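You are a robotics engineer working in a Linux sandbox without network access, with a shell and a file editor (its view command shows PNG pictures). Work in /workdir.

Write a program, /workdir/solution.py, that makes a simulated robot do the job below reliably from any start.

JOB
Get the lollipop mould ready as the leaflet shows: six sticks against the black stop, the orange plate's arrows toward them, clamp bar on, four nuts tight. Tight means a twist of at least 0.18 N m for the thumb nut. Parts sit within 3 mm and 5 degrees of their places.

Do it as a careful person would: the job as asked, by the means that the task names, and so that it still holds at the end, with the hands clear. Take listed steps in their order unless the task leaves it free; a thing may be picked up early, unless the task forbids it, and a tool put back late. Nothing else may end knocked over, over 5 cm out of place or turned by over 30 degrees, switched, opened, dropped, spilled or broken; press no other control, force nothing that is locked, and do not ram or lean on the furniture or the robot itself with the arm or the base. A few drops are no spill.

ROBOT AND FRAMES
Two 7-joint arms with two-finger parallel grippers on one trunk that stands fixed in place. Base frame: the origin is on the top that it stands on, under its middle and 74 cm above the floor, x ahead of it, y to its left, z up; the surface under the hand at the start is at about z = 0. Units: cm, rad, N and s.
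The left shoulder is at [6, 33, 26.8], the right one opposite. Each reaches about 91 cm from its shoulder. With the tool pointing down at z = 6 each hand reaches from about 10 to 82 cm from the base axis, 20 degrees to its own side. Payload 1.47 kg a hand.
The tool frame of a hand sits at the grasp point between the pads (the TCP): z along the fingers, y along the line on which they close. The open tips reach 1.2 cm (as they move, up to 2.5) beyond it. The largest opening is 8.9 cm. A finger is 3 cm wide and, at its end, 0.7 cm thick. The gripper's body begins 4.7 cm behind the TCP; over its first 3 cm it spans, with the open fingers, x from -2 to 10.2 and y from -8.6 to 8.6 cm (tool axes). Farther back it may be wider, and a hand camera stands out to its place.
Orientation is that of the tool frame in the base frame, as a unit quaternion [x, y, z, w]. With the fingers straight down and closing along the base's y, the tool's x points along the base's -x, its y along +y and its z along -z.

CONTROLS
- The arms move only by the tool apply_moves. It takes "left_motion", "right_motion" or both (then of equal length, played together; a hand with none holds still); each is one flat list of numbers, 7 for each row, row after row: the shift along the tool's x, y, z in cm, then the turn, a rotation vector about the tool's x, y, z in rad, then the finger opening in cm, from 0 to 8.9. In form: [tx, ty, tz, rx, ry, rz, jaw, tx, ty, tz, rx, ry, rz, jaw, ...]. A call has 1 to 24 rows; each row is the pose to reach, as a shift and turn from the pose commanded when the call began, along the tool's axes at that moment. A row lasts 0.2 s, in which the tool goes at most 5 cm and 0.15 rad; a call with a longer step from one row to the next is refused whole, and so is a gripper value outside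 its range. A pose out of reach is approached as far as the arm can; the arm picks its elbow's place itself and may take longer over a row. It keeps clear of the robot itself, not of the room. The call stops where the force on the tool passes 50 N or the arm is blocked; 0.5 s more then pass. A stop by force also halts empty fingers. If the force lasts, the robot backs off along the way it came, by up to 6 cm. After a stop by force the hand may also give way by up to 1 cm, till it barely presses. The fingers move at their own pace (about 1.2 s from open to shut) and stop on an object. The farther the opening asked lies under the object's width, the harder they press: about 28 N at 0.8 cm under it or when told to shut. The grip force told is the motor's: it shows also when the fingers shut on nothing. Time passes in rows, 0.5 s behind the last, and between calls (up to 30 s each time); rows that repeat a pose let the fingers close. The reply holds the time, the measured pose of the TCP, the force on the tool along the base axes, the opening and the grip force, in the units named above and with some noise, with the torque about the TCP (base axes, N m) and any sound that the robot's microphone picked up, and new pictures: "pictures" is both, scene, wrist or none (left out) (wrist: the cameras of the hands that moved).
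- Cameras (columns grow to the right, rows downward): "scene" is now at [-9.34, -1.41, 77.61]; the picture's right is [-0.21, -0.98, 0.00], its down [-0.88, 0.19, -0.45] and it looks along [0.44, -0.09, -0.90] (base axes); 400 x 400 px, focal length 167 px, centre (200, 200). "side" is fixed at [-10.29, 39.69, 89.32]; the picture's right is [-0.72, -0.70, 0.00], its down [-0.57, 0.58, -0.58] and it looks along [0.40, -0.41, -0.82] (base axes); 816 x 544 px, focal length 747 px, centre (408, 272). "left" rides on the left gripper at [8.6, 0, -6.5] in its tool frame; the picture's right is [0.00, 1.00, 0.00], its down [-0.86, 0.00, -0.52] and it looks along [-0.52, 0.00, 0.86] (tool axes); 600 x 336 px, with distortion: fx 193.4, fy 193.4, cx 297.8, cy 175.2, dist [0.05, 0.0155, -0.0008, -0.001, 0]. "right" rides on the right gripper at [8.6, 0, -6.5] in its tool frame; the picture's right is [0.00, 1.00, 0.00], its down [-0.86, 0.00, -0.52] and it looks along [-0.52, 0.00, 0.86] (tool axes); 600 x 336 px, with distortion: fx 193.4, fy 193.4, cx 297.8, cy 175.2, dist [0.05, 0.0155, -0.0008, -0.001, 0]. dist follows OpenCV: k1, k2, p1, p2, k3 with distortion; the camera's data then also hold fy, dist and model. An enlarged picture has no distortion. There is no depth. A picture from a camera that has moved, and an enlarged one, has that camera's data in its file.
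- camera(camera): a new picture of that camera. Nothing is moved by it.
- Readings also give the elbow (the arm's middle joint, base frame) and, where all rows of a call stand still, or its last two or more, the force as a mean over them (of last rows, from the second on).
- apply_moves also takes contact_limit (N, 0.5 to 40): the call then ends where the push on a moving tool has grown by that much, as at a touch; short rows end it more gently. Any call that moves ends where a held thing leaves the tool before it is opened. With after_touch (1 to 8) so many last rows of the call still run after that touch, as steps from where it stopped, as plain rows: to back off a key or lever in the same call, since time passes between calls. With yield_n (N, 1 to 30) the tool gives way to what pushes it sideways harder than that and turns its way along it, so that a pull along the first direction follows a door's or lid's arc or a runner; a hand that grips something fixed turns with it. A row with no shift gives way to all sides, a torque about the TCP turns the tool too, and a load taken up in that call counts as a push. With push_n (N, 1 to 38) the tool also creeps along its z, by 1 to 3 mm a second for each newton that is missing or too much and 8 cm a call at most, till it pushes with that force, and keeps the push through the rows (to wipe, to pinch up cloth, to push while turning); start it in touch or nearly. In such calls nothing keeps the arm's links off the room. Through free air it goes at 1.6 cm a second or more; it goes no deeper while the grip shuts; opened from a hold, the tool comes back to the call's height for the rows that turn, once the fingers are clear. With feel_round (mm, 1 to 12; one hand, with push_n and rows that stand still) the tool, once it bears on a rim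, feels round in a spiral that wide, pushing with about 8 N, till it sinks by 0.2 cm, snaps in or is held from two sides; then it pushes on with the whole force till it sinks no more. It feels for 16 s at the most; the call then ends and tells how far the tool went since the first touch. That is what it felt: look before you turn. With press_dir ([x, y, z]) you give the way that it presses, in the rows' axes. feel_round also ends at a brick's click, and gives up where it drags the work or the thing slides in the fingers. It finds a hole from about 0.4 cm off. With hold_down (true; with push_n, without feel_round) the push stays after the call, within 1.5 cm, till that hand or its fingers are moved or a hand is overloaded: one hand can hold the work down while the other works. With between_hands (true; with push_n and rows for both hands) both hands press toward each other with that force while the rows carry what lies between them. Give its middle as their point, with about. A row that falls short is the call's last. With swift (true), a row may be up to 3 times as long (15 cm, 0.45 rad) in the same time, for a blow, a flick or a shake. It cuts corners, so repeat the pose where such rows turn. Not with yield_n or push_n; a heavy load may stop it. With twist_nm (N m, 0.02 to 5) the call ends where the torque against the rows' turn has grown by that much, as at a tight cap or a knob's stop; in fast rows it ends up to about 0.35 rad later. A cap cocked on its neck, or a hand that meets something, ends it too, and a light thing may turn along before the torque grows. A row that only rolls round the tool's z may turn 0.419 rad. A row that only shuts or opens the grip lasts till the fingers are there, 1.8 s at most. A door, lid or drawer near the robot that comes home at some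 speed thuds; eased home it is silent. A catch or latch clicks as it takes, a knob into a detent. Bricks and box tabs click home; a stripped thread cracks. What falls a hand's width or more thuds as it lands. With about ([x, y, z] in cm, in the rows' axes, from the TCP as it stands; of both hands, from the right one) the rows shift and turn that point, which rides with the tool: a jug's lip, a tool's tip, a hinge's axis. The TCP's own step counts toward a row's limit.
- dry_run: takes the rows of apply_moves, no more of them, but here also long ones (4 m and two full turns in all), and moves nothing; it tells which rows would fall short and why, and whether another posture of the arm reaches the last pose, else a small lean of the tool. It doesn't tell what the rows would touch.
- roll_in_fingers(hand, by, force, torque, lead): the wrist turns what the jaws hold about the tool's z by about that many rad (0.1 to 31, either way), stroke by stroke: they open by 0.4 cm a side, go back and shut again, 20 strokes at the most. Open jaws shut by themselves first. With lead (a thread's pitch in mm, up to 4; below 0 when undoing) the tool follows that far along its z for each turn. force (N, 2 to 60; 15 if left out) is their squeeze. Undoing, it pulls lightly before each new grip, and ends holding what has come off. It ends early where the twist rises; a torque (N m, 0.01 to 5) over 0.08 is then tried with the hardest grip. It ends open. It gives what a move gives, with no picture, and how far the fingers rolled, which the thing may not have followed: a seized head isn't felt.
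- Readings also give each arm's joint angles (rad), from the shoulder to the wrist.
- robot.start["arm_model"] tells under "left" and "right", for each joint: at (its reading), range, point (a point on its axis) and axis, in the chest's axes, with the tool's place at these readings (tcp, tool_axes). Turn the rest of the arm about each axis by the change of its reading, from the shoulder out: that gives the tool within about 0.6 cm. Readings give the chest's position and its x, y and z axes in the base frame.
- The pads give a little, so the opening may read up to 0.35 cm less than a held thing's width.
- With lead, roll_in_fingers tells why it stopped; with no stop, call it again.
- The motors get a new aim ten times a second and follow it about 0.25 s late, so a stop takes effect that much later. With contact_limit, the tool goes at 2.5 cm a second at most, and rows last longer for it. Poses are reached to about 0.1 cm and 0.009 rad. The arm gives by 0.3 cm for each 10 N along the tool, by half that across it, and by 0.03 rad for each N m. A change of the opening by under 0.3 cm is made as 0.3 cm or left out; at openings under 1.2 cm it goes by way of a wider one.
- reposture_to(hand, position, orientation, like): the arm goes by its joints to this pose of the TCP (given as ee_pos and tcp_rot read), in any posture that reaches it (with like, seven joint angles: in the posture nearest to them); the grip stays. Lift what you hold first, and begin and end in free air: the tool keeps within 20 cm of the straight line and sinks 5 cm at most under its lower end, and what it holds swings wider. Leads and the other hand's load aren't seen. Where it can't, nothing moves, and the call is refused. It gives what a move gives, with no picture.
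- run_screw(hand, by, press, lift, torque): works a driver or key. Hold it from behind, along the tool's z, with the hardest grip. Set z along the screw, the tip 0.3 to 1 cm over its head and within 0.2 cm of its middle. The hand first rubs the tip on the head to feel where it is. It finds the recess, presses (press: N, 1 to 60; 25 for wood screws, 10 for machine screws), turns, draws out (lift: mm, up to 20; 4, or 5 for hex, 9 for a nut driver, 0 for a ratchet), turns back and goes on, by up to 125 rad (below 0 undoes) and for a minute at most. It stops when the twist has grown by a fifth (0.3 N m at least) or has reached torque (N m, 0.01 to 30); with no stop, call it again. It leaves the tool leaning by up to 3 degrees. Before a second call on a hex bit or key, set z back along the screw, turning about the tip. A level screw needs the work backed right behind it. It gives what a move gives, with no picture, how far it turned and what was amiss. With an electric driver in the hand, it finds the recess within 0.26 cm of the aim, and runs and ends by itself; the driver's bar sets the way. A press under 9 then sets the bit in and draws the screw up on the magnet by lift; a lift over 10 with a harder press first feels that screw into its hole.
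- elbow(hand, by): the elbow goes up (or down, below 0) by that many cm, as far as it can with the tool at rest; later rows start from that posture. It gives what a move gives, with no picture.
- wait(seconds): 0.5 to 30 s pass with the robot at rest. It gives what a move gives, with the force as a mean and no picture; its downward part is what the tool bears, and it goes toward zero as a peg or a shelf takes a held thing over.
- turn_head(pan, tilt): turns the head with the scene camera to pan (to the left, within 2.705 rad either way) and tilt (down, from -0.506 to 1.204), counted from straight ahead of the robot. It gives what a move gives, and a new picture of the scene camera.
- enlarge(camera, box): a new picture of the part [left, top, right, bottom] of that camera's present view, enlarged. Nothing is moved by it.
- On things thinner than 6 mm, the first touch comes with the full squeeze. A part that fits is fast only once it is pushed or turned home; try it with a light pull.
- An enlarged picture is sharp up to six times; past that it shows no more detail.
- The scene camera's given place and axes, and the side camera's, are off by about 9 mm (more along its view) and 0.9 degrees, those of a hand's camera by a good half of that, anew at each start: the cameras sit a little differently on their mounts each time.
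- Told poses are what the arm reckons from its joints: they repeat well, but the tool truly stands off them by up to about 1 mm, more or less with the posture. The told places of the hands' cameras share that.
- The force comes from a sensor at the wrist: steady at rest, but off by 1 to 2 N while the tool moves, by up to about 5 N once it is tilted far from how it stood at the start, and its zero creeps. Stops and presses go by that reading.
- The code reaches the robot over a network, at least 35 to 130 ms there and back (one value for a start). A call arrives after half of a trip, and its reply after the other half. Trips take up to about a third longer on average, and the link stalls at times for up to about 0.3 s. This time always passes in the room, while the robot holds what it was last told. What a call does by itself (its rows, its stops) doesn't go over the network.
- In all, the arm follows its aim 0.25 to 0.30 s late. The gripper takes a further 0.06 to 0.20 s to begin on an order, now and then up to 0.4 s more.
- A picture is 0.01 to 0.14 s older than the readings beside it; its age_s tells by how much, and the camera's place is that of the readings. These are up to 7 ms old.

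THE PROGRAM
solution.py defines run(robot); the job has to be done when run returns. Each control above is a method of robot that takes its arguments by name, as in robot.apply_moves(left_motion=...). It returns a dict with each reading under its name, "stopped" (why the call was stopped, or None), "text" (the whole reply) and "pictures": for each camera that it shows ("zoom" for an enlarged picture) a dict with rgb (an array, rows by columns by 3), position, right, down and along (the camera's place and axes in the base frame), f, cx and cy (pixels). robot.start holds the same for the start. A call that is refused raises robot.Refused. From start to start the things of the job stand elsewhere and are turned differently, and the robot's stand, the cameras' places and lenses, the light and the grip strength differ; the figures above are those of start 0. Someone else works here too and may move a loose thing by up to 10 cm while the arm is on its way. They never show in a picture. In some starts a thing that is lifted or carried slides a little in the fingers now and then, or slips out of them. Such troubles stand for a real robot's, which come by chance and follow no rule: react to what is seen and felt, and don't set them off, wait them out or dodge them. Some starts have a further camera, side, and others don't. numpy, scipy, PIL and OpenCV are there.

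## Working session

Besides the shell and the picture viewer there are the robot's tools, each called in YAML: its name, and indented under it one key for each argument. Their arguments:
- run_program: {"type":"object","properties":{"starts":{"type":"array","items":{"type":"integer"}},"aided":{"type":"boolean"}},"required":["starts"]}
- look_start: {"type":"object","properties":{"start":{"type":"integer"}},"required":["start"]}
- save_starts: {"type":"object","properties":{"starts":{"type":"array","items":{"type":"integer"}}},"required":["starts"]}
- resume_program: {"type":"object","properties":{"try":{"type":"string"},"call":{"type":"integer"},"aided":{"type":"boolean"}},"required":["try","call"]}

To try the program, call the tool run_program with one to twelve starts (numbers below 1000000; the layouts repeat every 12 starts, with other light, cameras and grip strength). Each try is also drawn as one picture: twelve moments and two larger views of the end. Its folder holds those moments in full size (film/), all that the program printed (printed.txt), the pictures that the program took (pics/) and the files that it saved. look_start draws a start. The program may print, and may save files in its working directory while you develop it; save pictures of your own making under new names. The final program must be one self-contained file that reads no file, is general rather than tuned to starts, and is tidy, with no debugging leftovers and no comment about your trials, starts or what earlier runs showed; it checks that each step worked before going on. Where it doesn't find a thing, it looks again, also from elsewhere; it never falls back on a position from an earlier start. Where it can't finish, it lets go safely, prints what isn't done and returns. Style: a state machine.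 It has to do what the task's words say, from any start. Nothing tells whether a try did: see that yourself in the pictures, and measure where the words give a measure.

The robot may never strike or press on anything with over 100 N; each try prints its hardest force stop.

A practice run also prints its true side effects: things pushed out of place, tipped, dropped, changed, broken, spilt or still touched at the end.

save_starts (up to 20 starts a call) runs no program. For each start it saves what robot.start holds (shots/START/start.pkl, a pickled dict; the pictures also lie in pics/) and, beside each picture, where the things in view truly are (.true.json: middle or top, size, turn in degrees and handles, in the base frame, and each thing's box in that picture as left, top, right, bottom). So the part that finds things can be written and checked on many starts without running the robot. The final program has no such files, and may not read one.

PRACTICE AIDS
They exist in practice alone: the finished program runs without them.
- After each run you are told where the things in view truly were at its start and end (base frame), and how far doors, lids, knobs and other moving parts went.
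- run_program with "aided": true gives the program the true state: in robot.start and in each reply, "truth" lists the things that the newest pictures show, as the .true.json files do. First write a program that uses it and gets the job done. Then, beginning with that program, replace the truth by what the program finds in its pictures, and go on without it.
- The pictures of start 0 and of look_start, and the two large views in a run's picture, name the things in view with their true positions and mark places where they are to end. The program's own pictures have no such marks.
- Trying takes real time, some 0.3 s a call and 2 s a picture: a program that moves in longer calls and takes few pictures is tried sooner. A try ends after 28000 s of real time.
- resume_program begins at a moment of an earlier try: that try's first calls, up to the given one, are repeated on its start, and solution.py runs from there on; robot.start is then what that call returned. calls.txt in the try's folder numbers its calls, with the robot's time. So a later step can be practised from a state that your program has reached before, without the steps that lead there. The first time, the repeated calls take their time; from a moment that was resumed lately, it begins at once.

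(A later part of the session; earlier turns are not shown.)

```bash
cd /workdir; cat src/d_parts.py
```

```text
# --------------------------------------------------------------------------------------- parts
# Every part has its long axis along y and its origin in the middle of its underside; a stick's
# origin lies on its axis.  In the mould's frame x runs from the black stop to the cavities.

SLOTS = 4.0 * (np.arange(6) - 2.5)
STUDS = [(3.9, 13.1), (-3.9, -13.1), (3.9, -13.1), (-3.9, 13.1)]
STUD_TOP = 3.9
STOP_FACE = -5.9
BLOCK_WIDTH = 5.6
THREAD_PITCH = 0.1


class Part(Shape):
    """A kind of thing: its looks, and how it is handled."""

    least_score = 0.55      # How well a patch of colour has to match its outline.
    least_support = 0.55    # How much of its outline has to lie on edges.
    sides = (0,)            # Turns that keep its outline but change its looks.
    turns = (0, np.pi)      # Turns that make no difference.
    holds = [(0, 0)]        # Leans of the hand, each with a distance from its middle.
    rest_height = 0.0       # Where its origin usually is before it is picked up.
    tip_height = 0.25       # Where the fingertips go, above its origin.
    corner = (1.6, 0.0)     # How far a leaning pad's lower corner goes toward its middle, and down.
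    shifts = (0,)           # How far along it the grip may be moved to keep the fingers clear.
    room = 1.2              # How much wider than the part the fingers open to take it.
    in_hand = ((0.15, 0.3, 0.01, 0, 0, 0.01),       # The usual doubt about its pose in the fingers,
               (0.3, 1.5, 0.5, 0.1, 0, 0.02))       # and the doubt after a slip.

    def __init__(self, size, bottom, top, edges, rods=(), boxes=()):
        super().__init__(edges, rods, [(pose(), low, high) for low, high in boxes])
        self.size, self.bottom, self.top, self.middle = size, bottom, top, (bottom + top) / 2

    def spread(self, across, up, tilt=0.0):
        """Doubt in all six ways, leaving out the turns that do not show."""
        width, length = self.size
        return (across, across, up, min(tilt, 3 / length), tilt * (width > 1),
                across / length * (width != length))

    def corners(self, place, spare=0.0):
        x, y = np.array(self.size) / 2 + spare
        return apply(place, [(a, b, c) for a in (-x, x) for b in np.linspace(-y, y, 7)
                             for c in (self.bottom, self.top)])

    def covers(self, place, points, spare=0.0):
        """Which points lie over or under the part."""
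        local = apply(inverse(place), points)[..., :2]
        return np.all(np.abs(local) < np.array(self.size) / 2 + spare, -1)

    def hull(self, place, spare=0.1):
        x, y = np.array(self.size) / 2 + spare
        return place, (-x, -y, self.bottom), (x, y, self.top)

    def grips(self):
        """Poses of the tool in the part's frame; a leaning pad holds it by its lower corner."""
        for lean, off_centre in self.holds:
            along = self.corner[0] * np.sin(lean) + off_centre
            tips = (0, -along, self.tip_height + (1.5 - self.corner[1]) * abs(np.sin(lean)))
            tool = downward(tips, np.pi / 2, lean) @ pose((0, 0, -fingertip(self.size[0])))
            yield from (flat((0, 0, 0), side) @ tool for side in self.sides)


class Mould(Part):
    name, colour, sides = "mould", "any", (0, np.pi)

    def __init__(self):
        edges = [rectangle((-6.39, -5.95), (-11.48, 11.48), 2.46, (0.15, 0.8)),
                 line((6.7, -14.5, 2), (6.7, 14.5, 2), 0.6),
                 line((-6.48, -14.4, 1.03), (-6.48, 14.4, 1.03), 0.6)]
        boxes = [((-6.48, -14.39, 0), (6.7, 14.39, 1)), ((1.1, -14.5, 0), (6.7, 14.5, 2)),
                 ((-6.4, -11.5, 0), (-5.95, 11.5, 2.46))]
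        boxes += [((x - 0.2, y - 0.2, 0), (x + 0.2, y + 0.2, STUD_TOP - 0.05)) for x, y in STUDS]
        for y in (-1, 1):
            edges += [line((1.1, 14.5 * y, 2), (6.7, 14.5 * y, 2), 0.35),
                      line((-2.4, 14.39 * y, 1.03), (0.5, 14.39 * y, 1.03), 0.3),
                      line((-6.48, 14.39 * y, 1.03), (-5.3, 14.39 * y, 1.03), 0.3)]
        for ends in zip(np.r_[-14.3, SLOTS + 0.495], np.r_[SLOTS - 0.495, 14.3]):
            edges += [rectangle((-4.77, -3.03), ends, 2.28, (0.35, 0.6)),
                      line((1.11, ends[0], 2), (1.11, ends[1], 2), 0.6)]
            boxes.append(((-4.77, ends[0], 0), (-3.03, ends[1], 2.28)))
        for y in SLOTS:
            edges.append(circle((3.9, y, 2), 1.595, 20, 2.7))
            edges += [line((1.11, y + side, 2), (2.3, y + side, 2), 0.35) for side in (-0.31, 0.31)]
        edges += [circle((x, y, STUD_TOP), 0.19, 8) for x, y in STUDS]
        super().__init__((13.2, 29), 0, 2.4, edges, boxes=boxes)

    def grips(self):
        """It is taken across the block that holds the cavities."""
        for side in self.sides:
            yield downward((3.9, 0, 1.3 + fingertip(BLOCK_WIDTH)), np.pi / 2 + side)


class Stick(Part):
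    name, colour, least_score = "stick", "cream", 0.6
    rest_height, tip_height, room = 1.9, -0.47, 1.5
    holds = [(0, 0), (0.3, 0), (-0.3, 0)]
    corner, shifts = (0.5, 0.0), np.linspace(-3, 3, 31)
    in_hand = (0.1, 0.15, 0, 0, 0, 0.01), (0.15, 0.5, 0, 0, 0, 0.01)

    def __init__(self):
        ends = [moved(circle((0, 0, 0), 0.24, 7, 0.6),
                      spun(pose((0, end, 0), (np.pi / 2, 0, 0)), side * np.pi / 2))
                for end in (-5, 5) for side in (-1, 1)]
        super().__init__((0.5, 10), -0.25, 0.25, ends,
                         rods=[(line((0, -4.8, 0), (0, 4.8, 0), 0.3), 0.25)],
                         boxes=[((-0.16, -4.99, -0.17), (0.16, 4.99, 0.17))])


class Strip(Part):
    """A flat part with a hole for a stud at either end."""

    holds = [(0, 0), (0.3, 0), (0.5, 0), (0.7, 0)]
    corner, rest_height = (1.8, 0.9), 1.4

    def __init__(self, width, thickness, cavities=()):
        x, y = (-width / 2, width / 2), (-14.48, 14.48)
        edges = [rectangle(x, y, thickness, (0.15, 0.6)), rectangle(x, y, 0, (0.3, 0.9))]
        edges += [circle((0, end, thickness), 0.375, 12) for end in (-13.1, 13.1)]
        edges += [circle((0, middle, thickness), 1.6, 20) for middle in cavities]
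        super().__init__((width, 29), 0, thickness, edges,
                         boxes=[((x[0], y[0], 0), (x[1], y[1], thickness))])


class Plate(Strip):
    """Its arrows lie along its -x edge and point that way."""

    name, colour, least_score = "orange plate", "orange", 0.35
    sides, turns = (0, np.pi), (0,)

    def __init__(self):
        super().__init__(BLOCK_WIDTH, 1.0, SLOTS)

    def by_arrows(self, place, views):
        """The pose itself or its half turn, whichever puts the arrows on the dark marks."""
        reds = []
        for turn in self.sides:
            marks = apply(spun(place, turn), [(-2.1, y, self.top) for y in SLOTS])
            tones = [sample(view.tone, view.project(marks[view.shows(marks)])) for view in views]
            reds.append(np.median(np.concatenate(tones)[:, 0]))
        if not min(reds) < 0.85 * max(reds):
            raise Trouble("the plate's arrows cannot be made out")
        return spun(place, self.sides[np.argmin(reds)])


class Bar(Strip):
    """An upright hand holds it off its middle, so that the camera sees one of its ends."""

    name, colour, tip_height = "clamp bar", "black", 0.12
    holds = [(0, 4), (0.3, 1), (0.5, 0), (0.7, 0), (0.5, -4), (0.7, -4)]

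    def __init__(self):
        super().__init__(1.78, 0.7)


class Nut(Part):
    name, colour, least_score, least_support, room = "nut", "brass", 0.35, 0.45, 1.3
    turns, shifts = np.radians(np.arange(0, 360, 15)), np.linspace(-0.8, 0.8, 9)
    holds = [(lean, 0) for lean in (0, -0.3, 0.3, -0.5, 0.5)]
    in_hand = (0.15, 0.3, 0.01, 0, 0, 0), (0.2, 1.0, 0.5, 0.15, 0, 0)

    def __init__(self):
        edges = [circle((0, 0, 1.5), 1.2, 40), circle((0, 0, 1.5), 0.33, 20)]
        super().__init__((2.5, 2.5), 0, 1.5, edges, boxes=[((-1.1, -1.1, 0), (1.1, 1.1, 1.45))])


class WholeNut(Shape):
    """A nut that may lie any way up.  Its origin is the middle of its knurled disc."""

    # Tilts from which it settles upright, on its rim and upside down, with its origin's height.
    rests = [(0.12, 1.05), (1.69, 1.3), (np.pi, 0.5)]
    stroke = (1.1, -0.35)       # Leans of the hand between which it is rolled a quarter turn.

    def __init__(self):
        circles = (0.5, 1.2, 32), (-0.5, 1.2, 32), (-1, 0.69, 14), (0.5, 0.33, 32), (-1, 0.41, 32)
        boxes = [(flat((0, 0, 0), yaw), (-1.14, -0.31, -0.48), (1.14, 0.31, 0.48))
                 for yaw in np.radians(np.arange(0, 180, 30))]
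        boxes += [(flat((0, 0, 0), yaw), (-0.46, -0.46, -0.98), (0.46, 0.46, 0))
                  for yaw in (0, np.pi / 4)]
        super().__init__([circle((0, 0, z), radius, count) for z, radius, count in circles],
                         [(line((0, 0, -0.4), (0, 0, 0.4), 0.2), 1.26),
                          (line((0, 0, -0.95), (0, 0, -0.55), 0.2), 0.69)], boxes)

    def locate(self, middle, views):
        """The best fit near that point, of all the ways in which it may lie."""
        def merit(fit):
            return fit.support + 0.5 * min(0, 0.15 + moved(self.edges, fit.place)[:, 2].min())

        ways = [(0, 0), (np.pi, 0), *product((0.7, np.pi / 2, 2.4), np.arange(12) * np.pi / 6)]
        fits, chance = [], np.random.default_rng(0)
        for scatter in (0, 0.35, 0.35, 0.35):
            fits += [Fit(self, tipped(flat(chance.normal(middle, scatter), yaw), tilt),
                         (0.6, 0.6, 0.5, 0.25, 0.25, 0), views) for tilt, yaw in ways]
            fits += [Fit(self, tipped(fit.place, flip), (0.4, 0.4, 0.4, 0.15, 0.15, 0), views)
                     for fit in sorted(fits, key=merit)[-4:] for flip in (0, np.pi)]
            if max(map(merit, fits)) > 0.65:
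                break
        return max(fits, key=merit)

    @staticmethod
    def grip(lean, offset=0.0, side=-1):
        """The tool's pose, in level axes at the origin, with the rim between the pads' ends."""
        return (downward((0, 0, 0), side * np.pi / 2, lean)
                @ pose((offset, 0, 0.35 - fingertip(NUT.size[0]))))


MOULD, STICK, PLATE, BAR, NUT, WHOLE_NUT = Mould(), Stick(), Plate(), Bar(), Nut(), WholeNut()
```

```bash
cd /workdir; cat src/e_arm.py src/f_driver.py
```

```text
# ----------------------------------------------------------------------------------------- arm

WIDE_OPEN = 8.9
CRUISE_HEIGHT = 12.0    # Of the TCP, for moves by the joints, which may sag on the way.
CARRY_HEIGHT = 8.6      # Of the TCP, for guided moves: a load just clears the studs.
SWINGS = (0, 0.9, -0.9, 1.7, -1.7)
PARKED = np.array([-2.3, 0.05, 1.5, 2.25, 0, 0.85, -0.5])    # The shoulder's motor faces outward.


class Arm:
    """One arm with its gripper and camera."""

    def __init__(self, robot, side):
        self.robot, self.side = robot, side
        self.sign = 1 if side == "left" else -1
        self.chain = Chain(robot.start["arm_model"][side], np.array(robot.start["chest position"]))
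        self.read(robot.start)
        self.aim = self.tool                        # The commanded pose.
        self.jaw, self.still = WIDE_OPEN, False
        self.resting = self.chain.links(self.q)     # Where it is while the other arm works.
        self.other = None
        self.mould = None
        self.load = []
        self.lens = robot.start["pictures"][side]
        self.told_mount = inverse(self.tool) @ told_camera(self.lens)
        self.mount = self.told_mount.copy()
        self.calibrated = False

    def read(self, reply):
        turn = Rotation.from_quat(reply[self.side + "_tcp_rot"]).as_rotvec()
        self.tool = pose(reply[self.side + "_ee_pos"], turn)
        self.q = np.array(reply[self.side + "_joint angles"])
        self.width = reply[self.side + "_grip_width"]
        self.force = np.array(reply[self.side + "_contact_force"])
        self.torque = np.array(reply[self.side + "_wrist_torque"])
        return reply

    # Planning

    def margin(self, q, ends=None):
        """1 for a comfortable posture, 0 at a joint's limit or at an obstacle."""
        tools = self.chain.forward(q)[2]
        foot = (tools @ CAMERA_FOOT)[:, :3]
        floor, places = 2.2, ends or [tools[:, None, :3, 3]]
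        if self.mould is not None:
            floor = np.where(MOULD.covers(self.mould, foot, 2.5), 4.6, floor)
            places = places + [max(MOULD.corners(self.mould, -2), key=lambda corner: corner[0])]
        room = self.chain.clearance(q, MAST + self.other.resting, self.load, places)
        margins = [self.chain.slack(q) / 0.25, room / 2, (foot[:, 2] - floor) / 1.5]
        return np.min(margins, 0).clip(max=1)

    def postures(self, goals):
        """Postures for each goal with each swing of the elbow, and their margins."""
        seeds = np.array([self.chain.seed(goal, swing) for goal in goals for swing in SWINGS])
        q, reached = self.chain.solve(np.repeat(goals, len(SWINGS), 0), seeds)
        scores = np.where(reached, self.margin(q) - 0.03 * np.abs(q[:, 2]), -9)
        return q.reshape(len(goals), -1, 7), scores.reshape(len(goals), -1)

    def rate(self, goals):
        """The best posture for each goal, and its margin (below 0 where there is none).

        A goal low over the table also has to leave room for the way down to it.
        """
        q, scores = self.postures(goals)
        above = [raised(goal, max(0, CRUISE_HEIGHT - goal[2, 3])) for goal in goals]
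        scores = np.minimum(scores, self.postures(above)[1])
        return q[np.arange(len(q)), scores.argmax(1)], scores.max(1)

    def first_good(self, goals):
        """The earliest goal that is comfortable to reach, or else the best one."""
        scores = np.minimum(self.rate(goals)[1], 0.6)
        return goals[np.argmax(scores - 1e-3 * np.arange(len(goals)))]

    def polar(self, tool, q):
        """Radius, bearing, height, roll and lean; the roll is unwrapped like the last joint."""
        bearing = self.chain.bearing(tool[:3, 3])
        roll = self.chain.sense * (np.pi - q[6])
        roll += wrap(yaw_of(tool) - bearing - roll)
        return np.array([np.hypot(*(tool[:2, 3] - self.chain.shoulder[:2])), bearing, tool[2, 3],
                         roll, lean_of(tool)])

    def arc(self, stops):
        """Poses, a row apart, that swing round the shoulder through the polar stops."""
        def tool_at(radius, bearing, height, roll, lean):
            place = self.chain.shoulder[:2] + radius * np.array([np.cos(bearing), np.sin(bearing)])
            return downward((*place, height), bearing + roll, lean)

        poses = []
        for a, b in zip(stops, stops[1:]):
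            out, around, up, roll, lean = b - a
            length = np.linalg.norm([out, around * max(a[0], b[0]), up])
            count = int(np.ceil(max(length / 4.5, np.hypot(around + roll, lean) / 0.135) - 0.02))
            poses += [tool_at(*stop) for stop in np.linspace(a, b, count + 1)[1:]]
        return poses

    def is_clear(self, q, goal):
        """Whether a way through these postures is free, or no tighter than its own ends."""
        margins = self.margin(np.vstack([self.q, q]), [self.tool[:3, 3], goal[:3, 3]])
        return margins.min() > min(0.1, margins[0] - 0.1, margins[-1] - 0.1)

    def in_reach(self, poses):
        """Asks the robot itself whether it can follow the poses from where it stands."""
        poses = np.array(poses)
        if len(poses) > 24:
            poses = poses[np.linspace(0, len(poses) - 1, 24).astype(int)]
        reply = self.robot.dry_run(**{self.side + "_motion": self.rows(poses, self.jaw)})
        return "short" not in reply["text"]

    # Moving

    def rows(self, poses, jaw):
        steps = inverse(self.aim) @ np.array(poses)
        turns = turn_of(steps)
        for last, turn in zip(turns, turns[1:]):
            other_way = turn - 2 * np.pi * unit(turn)
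            if np.linalg.norm(other_way - last) < np.linalg.norm(turn - last):
                turn[:] = other_way
        return np.c_[steps[:, :3, 3], turns, np.full(len(steps), jaw)].ravel().tolist()

    def send(self, rows, **options):
        """Plays rows and tells why they were stopped, if they were."""
        reply = self.read(self.robot.apply_moves(**{self.side + "_motion": rows}, **options))
        pivot = pose(options.get("about", (0, 0, 0)))
        self.aim = self.aim @ pivot @ pose(rows[-7:-4], rows[-4:-1]) @ inverse(pivot)
        if reply["stopped"] or not self.is_at(self.aim):
            self.aim = self.tool
        self.jaw, self.still = rows[-1], False
        return reply["stopped"]

    def settle(self):
        """Lets the arm come to rest, and takes up any drift between its aim and its pose."""
        if not self.still:
            self.read(self.robot.wait(seconds=0.5))
            self.aim, self.still = between(self.aim, self.tool, 0.3), True

    def follow(self, poses, jaw=None, **options):
        """Goes through the poses; tells whether it got to the last one unhindered."""
        for part in np.array_split(np.array(poses), (len(poses) + 21) // 22):
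            stopped = self.send(self.rows(part, self.jaw if jaw is None else jaw), **options)
            if stopped or not self.is_at(part[-1]):
                return False
        return True

    def is_at(self, goal):
        return gap(self.tool, goal) < 0.7 and angle_between(self.tool, goal) < 0.04

    def straight(self, goals, step=4.0):
        poses = []
        for a, b in zip([self.aim, *goals], goals):
            count = int(max(gap(a, b) / step, angle_between(a, b) / 0.135)) + 1
            poses += [between(a, b, share) for share in np.arange(1, count + 1) / count]
        return poses

    def move(self, *goals, jaw=None):
        """Straight moves through free air."""
        if not self.follow(self.straight(goals), jaw):
            raise Trouble(f"the {self.side} hand was stopped on its way")

    def feel(self, goal, force, step=0.15):
        """A slow straight move that ends at a touch; tells whether there was one."""
        return not self.follow(self.straight([goal], step), contact_limit=force)

    def wiggle(self, radius, force):
        """Presses down while it goes round a small circle, so that a hole can find its stud."""
        middle = self.aim
        ring = [shifted(middle, (radius * np.cos(angle), radius * np.sin(angle), 0))
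                for angle in np.linspace(0, 3 * np.pi, 14)]
        self.send(self.rows(ring + [middle], self.jaw), push_n=force,
                  press_dir=(-middle[2, :3]).tolist())
        self.aim = raised(middle, self.tool[2, 3] - middle[2, 3])

    def rise(self, height):
        if self.aim[2, 3] < height - 0.5:
            self.move(raised(self.aim, height - self.aim[2, 3]))

    def fingers(self, jaw):
        if abs(jaw - self.jaw) > 0.01:
            self.send([0, 0, 0, 0, 0, 0, jaw])

    def glide(self, goal, posture, onward):
        """A guided move, low and level: direct, or by open ground where the hand turns freely."""
        start, end = self.polar(self.tool, self.q), self.polar(goal, posture)
        top = max(start[2], end[2], CARRY_HEIGHT)
        up, over = np.r_[start[:2], top, start[3:]], np.r_[end[:2], top, end[3:]]
        hub = [28, np.clip((start[1] + end[1]) / 2, -0.9, 0.9), top]
        if min(start[2], end[2]) > CARRY_HEIGHT - 0.5:
            up, over = start, end
        for stops in ([up, over], [up, np.r_[hub, start[3:]], np.r_[hub, end[3:]], over]):
            poses = self.arc([start, *stops, end])[:-1] + [goal]
            q, reached = self.chain.solve(np.array(poses),
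                                          np.linspace(self.q, posture, len(poses) + 1)[1:])
            if reached.all() and self.is_clear(q, goal) and self.in_reach(poses + onward):
                if not self.follow(self.straight(poses, 4.9)):
                    raise Trouble(f"the {self.side} hand was stopped on its way")
                return True
        return False

    def swing(self, goal, posture):
        """A move by the joints, which also settles where the elbow goes."""
        self.rise(CRUISE_HEIGHT)
        above = raised(goal, max(0, CRUISE_HEIGHT - goal[2, 3]))
        end = self.chain.solve(above[None], posture[None])[0][0]

        def is_free(stops):
            q = np.vstack(np.linspace([self.q, *stops], [*stops, end], 16, axis=1))
            tools = self.chain.forward(q)[2]
            balls, radii = hand_balls(tools, self.load)
            return (tools[:, 2, 3].min() > CARRY_HEIGHT and (balls[..., 2] - radii).min() > 2.5
                    and self.is_clear(q, above))

        for stops in islice(filter(is_free, self.ways(above, end)), 8):
            if all(map(self.reposture, stops)) and self.reposture(end, above):
                if not self.is_at(goal):
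                    self.move(goal)
                return True
        return False

    def ways(self, goal, end):
        """Lists of postures that may lead to the end posture: plain ones first, then detours."""
        first, last = (np.array([self.chain.sense * np.clip(self.chain.bearing(tool[:3, 3]), -1, 1),
                                 -0.5, 0, 2.45, 0, 1.2, q[6]])
                       for tool, q in ((self.tool, self.q), (goal, end)))
        yield from ([], [(first + last) / 2], [first], [last], [first, last])
        chance = np.random.default_rng(0)
        for spread in np.linspace(0.15, 0.8, 100):
            aside = chance.normal(0, spread, 7)
            yield [(self.q + end) / 2 + aside]
            yield [(self.q + first) / 2 + aside, first, last]
            yield [first, last, (last + end) / 2 + aside]

    def reposture(self, posture, goal=None):
        goal = self.chain.forward(posture[None])[2][0] if goal is None else goal
        try:
            reply = self.read(self.robot.reposture_to(
                hand=self.side, position=goal[:3, 3].tolist(), like=posture.tolist(),
                orientation=Rotation.from_matrix(goal[:3, :3]).as_quat().tolist()))
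        except self.robot.Refused:
            return False
        self.aim, self.still = self.tool, False
        if reply["stopped"] or not self.is_at(goal):
            raise Trouble(f"the {self.side} hand was stopped on its way")
        return True

    def travel(self, goal, onward=(), posture=None):
        """Takes the tool to the goal, in a posture from which it can reach the onward poses."""
        onward = list(onward)
        if posture is None:
            q, scores = self.postures([goal] + onward)
            if scores.min(0).max() < 0:
                raise Trouble(f"the {self.side} hand cannot get to {goal[:3, 3].round(1)}")
            posture = q[0, scores.min(0).argmax()]
        for _ in range(3):
            near = gap(self.tool, goal) < 15 and np.abs(posture - self.q)[:6].max() < 0.8
            guided = bool(self.load) or near
            if (guided and self.glide(goal, posture, onward) or self.swing(goal, posture)
                    or not guided and self.glide(goal, posture, onward)):
                return
            self.retreat()
        raise Trouble(f"the {self.side} hand finds no way to {goal[:3, 3].round(1)}")

    def retreat(self):
        """A short level move to where the arm has most room."""
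        goals = np.array([shifted(self.aim, (6 * np.cos(angle), 6 * np.sin(angle), 0))
                          for angle in np.radians(np.arange(0, 360, 30))])
        q, reached = self.chain.solve(goals, np.tile(self.q, (len(goals), 1)))
        room = self.chain.clearance(q, MAST + self.other.resting, self.load, [self.tool[:3, 3]])
        self.move(goals[np.argmax(np.where(reached & (self.chain.slack(q) > 0.05), room, -9))])

    def park(self):
        if np.abs(self.q - PARKED).max() > 0.5:
            goal = self.chain.forward(PARKED[None])[2][0]
            if not self.swing(goal, PARKED):
                self.travel(downward(goal[:3, 3], self.chain.bearing(goal[:3, 3])))
                self.swing(goal, PARKED)
        self.resting = self.chain.links(self.q)

    # Looking

    def camera_at(self, target, distance, yaw, lean):
        """The tool pose from which the camera looks straight at the target."""
        tool = downward((0, 0, 0), yaw, lean)
        return shifted(tool, np.array(target) - apply(tool @ self.mount, (0, 0, distance)))

    def look(self, points=None):
        """A picture that just takes in the points; without points, a wide one."""
        self.settle()
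        height, width = self.lens["rgb"].shape[:2]
        size = np.array([width, height])
        middle, span = size / 2, 0.85
        if points is not None:
            local = apply(inverse(self.tool @ self.mount), points)
            rays = np.clip(local[:, :2] / np.maximum(local[:, 2:], 0.1), -2, 2)
            rays *= 1 + self.lens.get("dist", [0])[0] * np.sum(rays ** 2, 1, keepdims=True)
            pixels = np.clip(self.lens["f"] * rays + (self.lens["cx"], self.lens["cy"]), 0, size)
            middle = (pixels.min(0) + pixels.max(0)) / 2
            span = np.clip(1.1 * np.max(np.ptp(pixels, axis=0) / size), 1 / 6, 1)
        corner = np.clip(middle - span * size / 2, 0, size - span * size)
        box = np.r_[corner, corner + span * size].round().astype(int).tolist()
        picture = self.robot.enlarge(camera=self.side, box=box)["pictures"]["zoom"]
        return View(picture, self.tool, self.mount, self.width)

    def look_twice(self, points=None):
        """Pictures of the points from here and from a step aside, which tell their height."""
        first = self.look(points)
        sides = np.array([self.aim @ pose((x, y, 0)) for x in (0, 3, -3) for y in (5, -5)])
        q, reached = self.chain.solve(sides, np.tile(self.q, (len(sides), 1)))
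        scores = np.where(reached, self.margin(q), -9)
        self.move(sides[np.argmax(scores[:2] if scores[:2].max() > 0.3 else scores)])
        return [first, self.look(points)]


# ------------------------------------------------------------------------------------ screwing

NUT_START = 3.6         # Height of the underside of a nut that has just been set on its stud,
NUT_SEAT = 3.0          # and of a tight one.
TIGHT = 0.21            # N m; the job asks for 0.18.
NUT_GRIP = next(NUT.grips())


class Driver:
    """Turns a nut about its stud with strokes of the hand that all start at the same yaw."""

    def __init__(self, arm, foot, first, sweep):
        self.arm, self.foot, self.first, self.sweep = arm, foot.copy(), first, sweep
        self.turned = 0.0
        self.idle_twist = 0.0

    @staticmethod
    def sweeps(arm, foot):
        """Stretches (first yaw, angle, first posture) through which the hand can turn there."""
        step = np.pi / 18
        yaws = -np.arange(0, 2 * np.pi, step)
        q, scores = arm.postures([flat((*foot[:2], NUT_SEAT), yaw) @ NUT_GRIP for yaw in yaws])
        for swing in range(len(SWINGS)):
            jump = np.abs(np.roll(q[:, swing], -1, 0) - q[:, swing]).max(1)
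            good = scores[:, swing] > 0.2
            onward = np.tile(good & np.roll(good, -1) & (jump < 0.45), 2)
            for start in np.flatnonzero((onward & ~np.roll(onward, 1))[:len(yaws)]):
                steps = min(np.argmin(onward[start:]), 28)
                if steps >= 2:
                    yield yaws[start], steps * step, q[start, swing]

    def tool_at(self, turned):
        return flat(self.foot, self.first - turned) @ NUT_GRIP

    def twist(self):
        """The torque with which the nut resists."""
        return self.arm.torque[2] - self.idle_twist

    def angle(self):
        """How far the hand is into its stroke."""
        middle = self.sweep / 2
        return middle + wrap(yaw_of(self.tool_at(middle)) - yaw_of(self.arm.tool))

    def roll(self, angle, step, sink=0.0, **options):
        """Turns the hand clockwise about its own axis."""
        count = int(abs(angle) / step) + 1
        rows = [(0, 0, share * sink, 0, 0, share * angle, self.arm.jaw)
                for share in np.arange(1, count + 1) / count]
        return self.arm.send(np.ravel(rows).tolist(), **options)

    def regrip(self):
        """Opens, goes back to the start of the stroke and shuts on the nut again."""
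        arm, start = self.arm, self.tool_at(0)
        arm.fingers(NUT.size[0] + 1.0)
        if self.angle() > 0.05:
            self.roll(-self.angle(), 0.4)
        if gap(arm.aim, start) > 0.05 or angle_between(arm.aim, start) > 0.02:
            arm.move(start)
        self.idle_twist = arm.torque[2]
        arm.fingers(0)
        if abs(arm.width - NUT.size[0]) > 0.3:
            raise Trouble("the fingers did not find the nut on its stud")

    def stroke(self, angle, step, torque=None):
        """Turns the held nut on; given a torque, it ends and tells if the nut resists with that."""
        if self.angle() > self.sweep - 0.15:
            self.regrip()
        before = self.angle()
        angle = min(angle, self.sweep - before)
        lead = THREAD_PITCH / (2 * np.pi) * (self.foot[2] > NUT_SEAT)
        limit = {"twist_nm": max(0.02, torque - self.twist())} if torque else {}
        stopped = self.roll(angle, step, lead * angle, **limit)
        gained = self.angle() - before
        if "torque" not in (stopped or "") and (stopped or gained < angle / 3):
            raise Trouble("the hand was stopped while turning")
        self.turned += gained
        self.foot[2] -= lead * gained
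        return bool(stopped)

    def take_hold(self):
        arm = self.arm
        arm.move(raised(self.tool_at(0), 4), raised(self.tool_at(0), 1.6))
        if arm.feel(self.tool_at(0), 5, step=0.3):
            raise Trouble("the fingers met something on the way down")
        while not arm.in_reach([self.tool_at(turned) for turned in np.linspace(0, self.sweep, 16)]):
            self.sweep *= 0.8
            if self.sweep < 0.25:
                raise Trouble("the hand has no room to turn it")
        self.regrip()

    def run_down(self):
        while not self.stroke(self.sweep, 0.4, 0.1):
            if self.turned > 9 * 2 * np.pi:
                raise Trouble("it does not take its thread")

    def tighten(self):
        """Turns the nut till it resists with the torque asked for, then on till the pads slip."""
        if not any(self.stroke(0.5, 0.05, TIGHT) for _ in range(8)):
            raise Trouble("it does not get tight")
        enough = self.turned + 1.4
        while self.turned < enough:
            self.stroke(0.8, 0.05)
        self.arm.fingers(NUT.size[0] + 1.0)
```

```bash
cd /workdir; sed -n 1,420p src/g_job.py
```

```text
# ----------------------------------------------------------------------------------------- job

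# Places (x, y toward the hand's own side, yaw) from which a hand looks over the table.
STATIONS = [(30, 14, 0.3), (30, 42, 0.5), (24, -4, 0), (32, 24, 1.5), (30, -4, -1.4), (32, 50, 1.4)]
# Views of the mould (y on it, yaw, lean, distance) that tell where a camera sits on its hand.
CALIBRATION_VIEWS = [(0, 0, 0.3, 24), (-7, 0.9, 0, 20), (7, 1.8, 0, 20), (0, 2.8, 0.25, 20)]
# Circles on which a part that rests on its studs is moved round till its holes find them.
WIGGLES = (0.08, 0.15, 0.22, 0.3, 0.4, 0.15)
# How far a stud has to stand from an arm's base and from the mast for a hand to turn its nut.
BASE_ROOM, MAST_ROOM = 14.0, 10.5
BASE_GIRTH = 9.5        # How far from the axis of an arm's base a part can be lifted freely.
# A finger's outer side: how far out from its pad, and how far back from its tip.
FINGER_PROFILE = [(0, 0), (0.35, 0), (0.7, 0), (1.1, 1.0), (2.0, 2.6), (3.0, 2.6)]
GRIPPER_EDGE = [(-2, y, -4.7, 1) for y in np.linspace(-7, 7, 9)]     # Low when the hand leans far.
TRIES = 10              # For each step.


class Step:
    """One part to put on: where it belongs on the mould, and where it is let go."""

    def __init__(self, name, part, place, yaw=0.0):
        self.name, self.part, self.seat = name, part, flat(place, yaw)
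        self.failures = 0
        self.rolls = 0


class Job:
    """A state machine: each state is a method that returns the next state."""

    def __init__(self, robot):
        self.robot = robot
        self.left, self.right = Arm(robot, "left"), Arm(robot, "right")
        self.left.other, self.right.other = self.right, self.left
        self.arm = self.left
        self.todo = [Step(f"stick {n}", STICK, (STOP_FACE + 5, y, 2.0), np.pi / 2)
                     for n, y in enumerate(SLOTS, 1)]
        self.todo += [Step(PLATE.name, PLATE, (3.9, 0, 2.0)), Step(BAR.name, BAR, (-3.9, 0, 2.3))]
        self.todo += [Step(f"nut {n}", NUT, (x, y, NUT_START))
                      for n, (x, y) in enumerate(STUDS, 1)]
        self.done = []
        self.mould = None       # Its pose.
        self.home = None        # Where it stood before it was slid to make room.
        self.slides = 0
        self.assembly = MOULD   # Its shape, with all that has been put on.
        self.views = []         # Pictures of the table since the last search began.
        self.known = []         # Poses of loose parts of the kind that is needed now.
        self.loose = None       # The one of them that is being fetched.
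        self.astray = []        # The pose of a part that has missed its place.
        self.missed = []        # Poses of the tool at which it did not get a part.
        self.grip = None        # The tool's pose in that part's frame.
        self.width = 0.0        # The part's, between the pads.
        self.holding = False
        self.askew = False      # Whether the part has turned or slid in the fingers.
        self.on_stud = False    # Whether it is a nut that has been left on its stud.

    def run(self):
        state = self.prepare
        while state:
            try:
                state = state()
            except (Trouble, self.robot.Refused) as trouble:
                if not self.todo or state == self.give_up:
                    break
                print(f"{self.step.name}: {trouble}")
                self.step.failures += 1
                state = self.recover if self.step.failures < TRIES else self.give_up
        print("Not done: " + ", ".join(step.name for step in self.todo) if self.todo
              else "The mould is ready.")

    @property
    def step(self):
        return self.todo[0]

    @property
    def part(self):
        return self.step.part

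    @property
    def seat(self):
        """Where the part is to go, in the base frame."""
        seat = level(self.mould @ self.step.seat)
        return raised(seat, self.step.seat[2, 3] - seat[2, 3])

    # States

    def prepare(self):
        """Clears the view with both arms and finds the mould."""
        arms = [self.left, self.right]
        for arm in arms[::-1] if self.right.tool[1, 3] < -25 else arms:
            arm.park()
        self.find_mould()
        self.take_turn(self.arm)
        return self.make_room

    def make_room(self):
        """Slides the mould a little if a stud stands too near to the robot for a hand."""
        if self.slides >= 3 or self.room_round(self.mould) > 0.3:
            return self.find
        if self.home is None or gap(self.home, self.mould) > 5:
            self.home = self.mould
        self.slides += 1
        goal = self.roomier_place()
        if self.room_round(goal) < self.room_round(self.mould) + 0.3:
            return self.find
        ways = list(product((self.arm, self.arm.other), MOULD.grips()))
        scores = [min(0.5, *arm.rate([self.mould @ grip, goal @ grip])[1]) for arm, grip in ways]
        arm, grip = ways[np.argmax(scores)]
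        self.take_turn(arm)
        arm.fingers(BLOCK_WIDTH + 1.2)
        arm.travel(raised(self.mould @ grip, 8), [self.mould @ grip, goal @ grip])
        self.track_mould()
        arm.move(raised(self.mould @ grip, 8), raised(self.mould @ grip, 4))
        if arm.feel(self.mould @ grip, 5, step=0.3):
            raise Trouble("the fingers met something on the way down to the mould")
        arm.fingers(BLOCK_WIDTH - 0.9)
        arm.feel(goal @ grip, 30, step=0.15)
        self.mould = level(arm.tool @ inverse(grip))
        arm.fingers(BLOCK_WIDTH + 1.2)
        arm.rise(CRUISE_HEIGHT)
        self.track_mould()
        return self.make_room

    def find(self):
        """Finds a loose part for this step and settles the hand and the grip for it."""
        hands = [self.right, self.left] if isinstance(self.part, Strip) else [self.left, self.right]
        wanted = sum(step.part is self.part for step in self.todo) if self.part is NUT else 1
        for arm in hands[::-1] if self.step.failures % 4 == 3 else hands:
            if not self.known:
                self.take_turn(arm)
                self.known = self.survey(self.part, wanted + 9 * (self.step.failures >= 3))
        if not self.known:
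            raise Trouble("no such part is in sight")
        self.width = self.part.size[0]
        arm, self.grip, index, turn = self.choose_grip(hands)
        self.loose = spun(self.known.pop(index), turn)
        self.take_turn(arm)
        return self.approach

    def approach(self):
        """Goes above the part and looks at it closely."""
        arm, part = self.arm, self.part
        pick = self.loose @ self.grip
        arm.fingers(self.width + part.room + 2 * (part is BAR))
        self.go_above(pick)
        views = arm.look_twice(part.corners(self.loose, 1.5))
        self.views += views
        if part is NUT:
            fit = WHOLE_NUT.locate(apply(self.loose, (0, 0, 1)), views)
            if fit.support > 0.55 and not self.is_on_already(fit.place) and (
                    tilt_of(fit.place) > 0.3 or self.cramp(pick[None]) > 0.4):
                self.loose, self.missed = fit.place, self.missed[:-1]
                return self.roll_over
        fit = best_fit(part, self.loose, part.spread(1.0, 0.4), part.spread(1.3, 1.5, 0.2), views,
                       floor=-part.bottom)
        if fit.support < part.least_support or self.is_on_already(fit.place) or (
                part is PLATE and angle_between(PLATE.by_arrows(fit.place, views), fit.place) > 1):
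            raise Trouble("it is not where it was seen")
        self.missed.pop()
        above_table = fit.place[2, 3] + part.bottom
        self.loose = raised(fit.place, -above_table * (above_table < 0.25))
        return self.pick

    def roll_over(self):
        """Takes a toppled or hemmed-in nut to open ground, and rolls it toward upright there."""
        self.step.rolls += 1
        if self.step.rolls > TRIES:
            raise Trouble("it does not stay upright")
        self.loose, self.grip, self.width, goal = self.choose_roll()
        self.go_above(self.loose @ self.grip)
        self.missed.pop()
        self.askew = True
        self.pick()
        self.loose = goal
        self.put_back()
        self.astray = [flat(goal[:3, 3] - (0, 0, 1), 0)]
        return self.recover

    def pick(self):
        """Takes the part, where the fingers have room, and lifts it."""
        arm, part = self.arm, self.part
        grips = np.array([shifted(self.grip, (0, y, 0)) for y in part.shifts])
        self.grip = grips[np.argmin(self.hindrance(self.loose @ grips) + 0.1 * np.abs(part.shifts))]
        pick = self.loose @ self.grip
        pick = raised(pick, self.overlap(pick))
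        self.missed.append(pick)
        clear = max(CARRY_HEIGHT - pick[2, 3], part.top - part.tip_height + 1.5)
        arm.move(raised(pick, clear + 1.5), raised(pick, clear), jaw=self.width + part.room)
        if arm.feel(pick, 5, step=0.3):
            if arm.tool[2, 3] > pick[2, 3] + 0.45:
                raise Trouble("the fingers met something on the way down")
            arm.move(raised(arm.aim, 0.1))
        arm.fingers(max(0, self.width - 0.9))
        if not self.has_hold():
            raise Trouble("the fingers did not get hold of it")
        x, _, z = apply(inverse(self.loose @ self.grip), arm.tool[:3, 3])
        self.grip = self.grip @ pose((x, 0, z))
        aside = self.way_out()
        self.loose = shifted(self.loose, aside)
        if arm.feel(raised(shifted(arm.aim, aside), 1.5), 7, step=0.5):
            self.check_hold()
            self.on_stud = part is NUT and gap(self.loose, self.seat) < 2
            raise Trouble("it does not come up with the fingers")
        self.holding, self.missed = True, self.missed[:-1]
        width, length = part.size
        arm.load = [(*apply(inverse(self.grip), (0, y, 0)), width / 2 + 2)
                    for y in np.linspace(-1, 1, 5) * (length - width) / 2]
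        arm.rise(CARRY_HEIGHT)
        self.check_hold()
        if isinstance(part, Strip):
            self.measure_grip()
        return self.carry

    def carry(self):
        """Brings the part over its place, and measures that place."""
        arm, part = self.arm, self.part
        arm.rise(CARRY_HEIGHT)
        q, scores = arm.rate([spun(self.seat, turn) @ self.grip for turn in part.turns])
        turn = part.turns[np.argmax(np.minimum(scores, 0.6) - 0.04 * np.abs(q[:, 6] - arm.q[6]))]
        self.step.seat = spun(self.step.seat, turn)
        put = self.seat @ self.grip
        above = raised(put, max(CARRY_HEIGHT - put[2, 3], 3))
        if part is PLATE:       # It would hide the mould from there.
            above = arm.first_good([shifted(above, out * self.mould[:3, 0]) for out in (7, 4, 0)])
        arm.travel(above, [put])
        self.measure_grip()
        before = self.mould
        self.track_mould()
        if gap(before, self.mould) > 2:
            return self.carry
        return self.lay if part is STICK else self.lower

    def lay(self):
        """Lays a stick in its grooves and slides it against the stop.

        Fingers that hold it off its middle may come down on the comb; it then sinks in by itself.
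        """
        arm, away = self.arm, self.mould[:3, 0]
        offset = away @ (self.seat @ self.grip - self.seat)[:3, 3]
        spare = np.clip(0.25 - offset / 2, 0.15, 0.45) + 0.3 * (self.step.failures % 2)
        put = shifted(self.seat, spare * away) @ self.grip
        on_comb = self.overlap(put) > 0.75
        if on_comb:
            put = shifted(put, (0.15 - spare) * away)
        arm.move(raised(put, arm.aim[2, 3] - put[2, 3]), raised(put, 1.3))
        arm.feel(raised(put, -0.3), 3, step=0.2)
        height = arm.tool[2, 3] - put[2, 3]
        self.check_hold()
        if height > (1.1 if on_comb else 0.65):
            raise Trouble(f"it came to rest {10 * height:.0f} mm too high")
        if not on_comb:
            arm.move(raised(arm.aim, 0.08))
            at_stop = shifted(arm.aim, -spare * away)
            for _ in range(3):
                arm.feel(shifted(at_stop, -0.55 * away), 2, step=0.06)
                if away @ (arm.tool - at_stop)[:3, 3] < 0.07:
                    break
            if height > 0.3:
                arm.feel(raised(arm.aim, -height), 3)
        self.let_go()
        arm.rise(CRUISE_HEIGHT)
        return self.inspect

    def lower(self):
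        """Lowers a part with holes onto its studs."""
        arm, part = self.arm, self.part
        put = self.seat @ self.grip
        arm.move(raised(put, arm.aim[2, 3] - put[2, 3]),
                 raised(put, STUD_TOP + 0.6 - self.seat[2, 3]))
        arm.feel(raised(put, -0.3), 3, step=0.12 if part is NUT else 0.2)
        allowed = 0.15 if part is NUT else 0.6
        for radius in WIGGLES:
            if arm.tool[2, 3] - put[2, 3] > allowed and self.has_hold():
                arm.wiggle(radius, 4)
        height = arm.tool[2, 3] - put[2, 3]
        self.check_hold()
        if height > (allowed if part is NUT else 0.9):
            raise Trouble(f"it came to rest {10 * height:.0f} mm too high")
        self.let_go()
        self.on_stud = part is NUT
        arm.rise(CRUISE_HEIGHT)
        return self.screw if part is NUT else self.inspect

    def screw(self):
        """Turns the nut down its stud and tightens it."""
        self.step.seat[2, 3] = NUT_START
        arm, first, sweep, posture = self.choose_sweep()
        self.take_turn(arm)
        start = flat(self.seat[:3, 3], first) @ NUT_GRIP
        arm.fingers(NUT.size[0] + NUT.room)
        arm.travel(raised(start, CRUISE_HEIGHT - start[2, 3]), [start], posture)
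        self.on_stud = False
        driver = Driver(arm, self.check_place()[:3, 3], first, sweep)
        self.on_stud = True
        driver.take_hold()
        driver.run_down()
        driver.tighten()
        arm.rise(CRUISE_HEIGHT)
        self.step.seat[2, 3] = NUT_SEAT
        return self.inspect

    def inspect(self):
        self.check_place()
        return self.next_step

    def next_step(self):
        step = self.todo.pop(0)
        self.done.append(step)
        self.on_stud = False
        self.assembly = self.assembly.joined(step.part, step.seat)
        if not self.todo:
            return self.finish
        if self.part is not step.part:
            self.known, self.missed = [], []
        if isinstance(step.part, Strip):
            self.track_mould()
        return self.make_room

    def recover(self):
        """Starts the step again from wherever the trouble has left it."""
        if self.holding and self.has_hold():
            return self.put_back if self.askew or self.step.failures % 4 == 3 else self.carry
        self.let_go()
        self.arm.rise(CRUISE_HEIGHT)
        if self.on_stud:
            return self.screw
        self.known, self.astray = self.astray, []
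        return self.make_room if self.mould is not None else self.prepare

    def put_back(self):
        """Sets down what is held where it came from."""
        arm, pick = self.arm, self.loose @ self.grip
        above = raised(pick, max(arm.aim[2, 3], CARRY_HEIGHT) - pick[2, 3])
        if gap(arm.aim, above) > 1:
            arm.rise(CRUISE_HEIGHT)
            arm.travel(raised(pick, CRUISE_HEIGHT - pick[2, 3]), [pick])
        arm.feel(raised(pick, -0.3), 4, step=0.3)
        if not self.askew:
            self.missed.append(pick)
        self.let_go()
        return self.recover

    def give_up(self):
        if self.holding and self.has_hold():
            self.put_back()
        self.let_go()
        return self.finish

    def finish(self):
        self.arm.park()

    # Hands

    def take_turn(self, arm):
        """Makes this the working arm."""
        if arm is not self.arm:
            self.arm.park()
            self.arm = arm
        arm.mould = self.mould
        if not arm.calibrated:
            self.calibrate()

    def go_above(self, pick):
        """The pick counts as missed until the caller knows better."""
        self.missed.append(pick)
        self.arm.travel(raised(pick, CRUISE_HEIGHT - pick[2, 3]), [pick])
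        if not self.arm.in_reach(self.arm.straight([pick], 1.0)):
            raise Trouble(f"the {self.arm.side} hand cannot get down to it")

    def has_hold(self):
        return abs(self.arm.width - self.width) < 0.3 and self.arm.jaw < self.width

    def check_hold(self):
        if not self.has_hold():
            raise Trouble("it slipped out of the fingers")

    def let_go(self):
        self.arm.fingers(max(self.arm.jaw, self.width + (0.55 if self.part is BAR else 0.9)))
        self.holding, self.askew, self.arm.load = False, False, []

    def hand_points(self, tools):
        """Points on the shutting fingers and on the gripper's body, at these poses."""
        width, room = self.width, self.part.room
        points = [(x, side * ((width + room) / 2 + y), fingertip(width) - back, 1)
                  for y, back in [(0.1 - room / 2, 0), *FINGER_PROFILE]
                  for x in np.linspace(-1.5, 1.5, 9) for side in (-1, 1)]
        return (np.array(points + GRIPPER_EDGE) @ np.swapaxes(tools, -1, -2))[..., :3]

    def overlap(self, tools, spare=0.0):
        """How far the hand would reach into the table or the mould at these poses."""
        points = self.hand_points(tools)
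        ground = self.assembly.height_at(apply(inverse(self.mould), points), spare)
        return np.maximum(0, ground + 0.08 - points[..., 2]).max(-1)

    def cramp(self, tools):
        """A toll for picks at which the mould, or whatever is near a nut, leaves little room."""
        toll = 0.25 * sum(np.minimum(self.overlap(tools, spare), 1) for spare in (0.1, 0.45))
        if self.part is NUT:
            points = self.hand_points(tools)[:, 18:]    # Without those that touch the nut.
            met = taken_up(self.views, np.maximum(points, (-np.inf, -np.inf, 1.2)))
            toll += 0.3 * self.overlap(tools) + 0.5 * ramp(
                np.sum(met & (points[..., 2] < 2.4), 1), 0, 10)
        return toll

    def hindrance(self, tools):
        """A toll for cramped picks, and for such as have failed."""
        toll = self.cramp(tools)
        for missed in self.missed:
            toll += 0.3 * ((np.linalg.norm((tools - missed)[:, :2, 3], axis=1) < 1)
                           & (tools[:, :3, 0] @ missed[:3, 0] > 0.9))
        return toll

    def way_out(self):
        """The level shift that takes the part clear of an arm's base, if it lies close to one."""
        outs = np.vstack([(self.part.corners(self.loose) - arm.chain.shoulder) * (1, 1, 0)
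                          for arm in (self.left, self.right)])
        distances = np.linalg.norm(outs, axis=1)
        return unit(outs[np.argmin(distances)]) * np.clip(BASE_GIRTH - distances.min(), 0, 2.5)

    def choose_grip(self, hands):
        """The arm, grip, known part and turn of it with which both pick and put are easiest.
```

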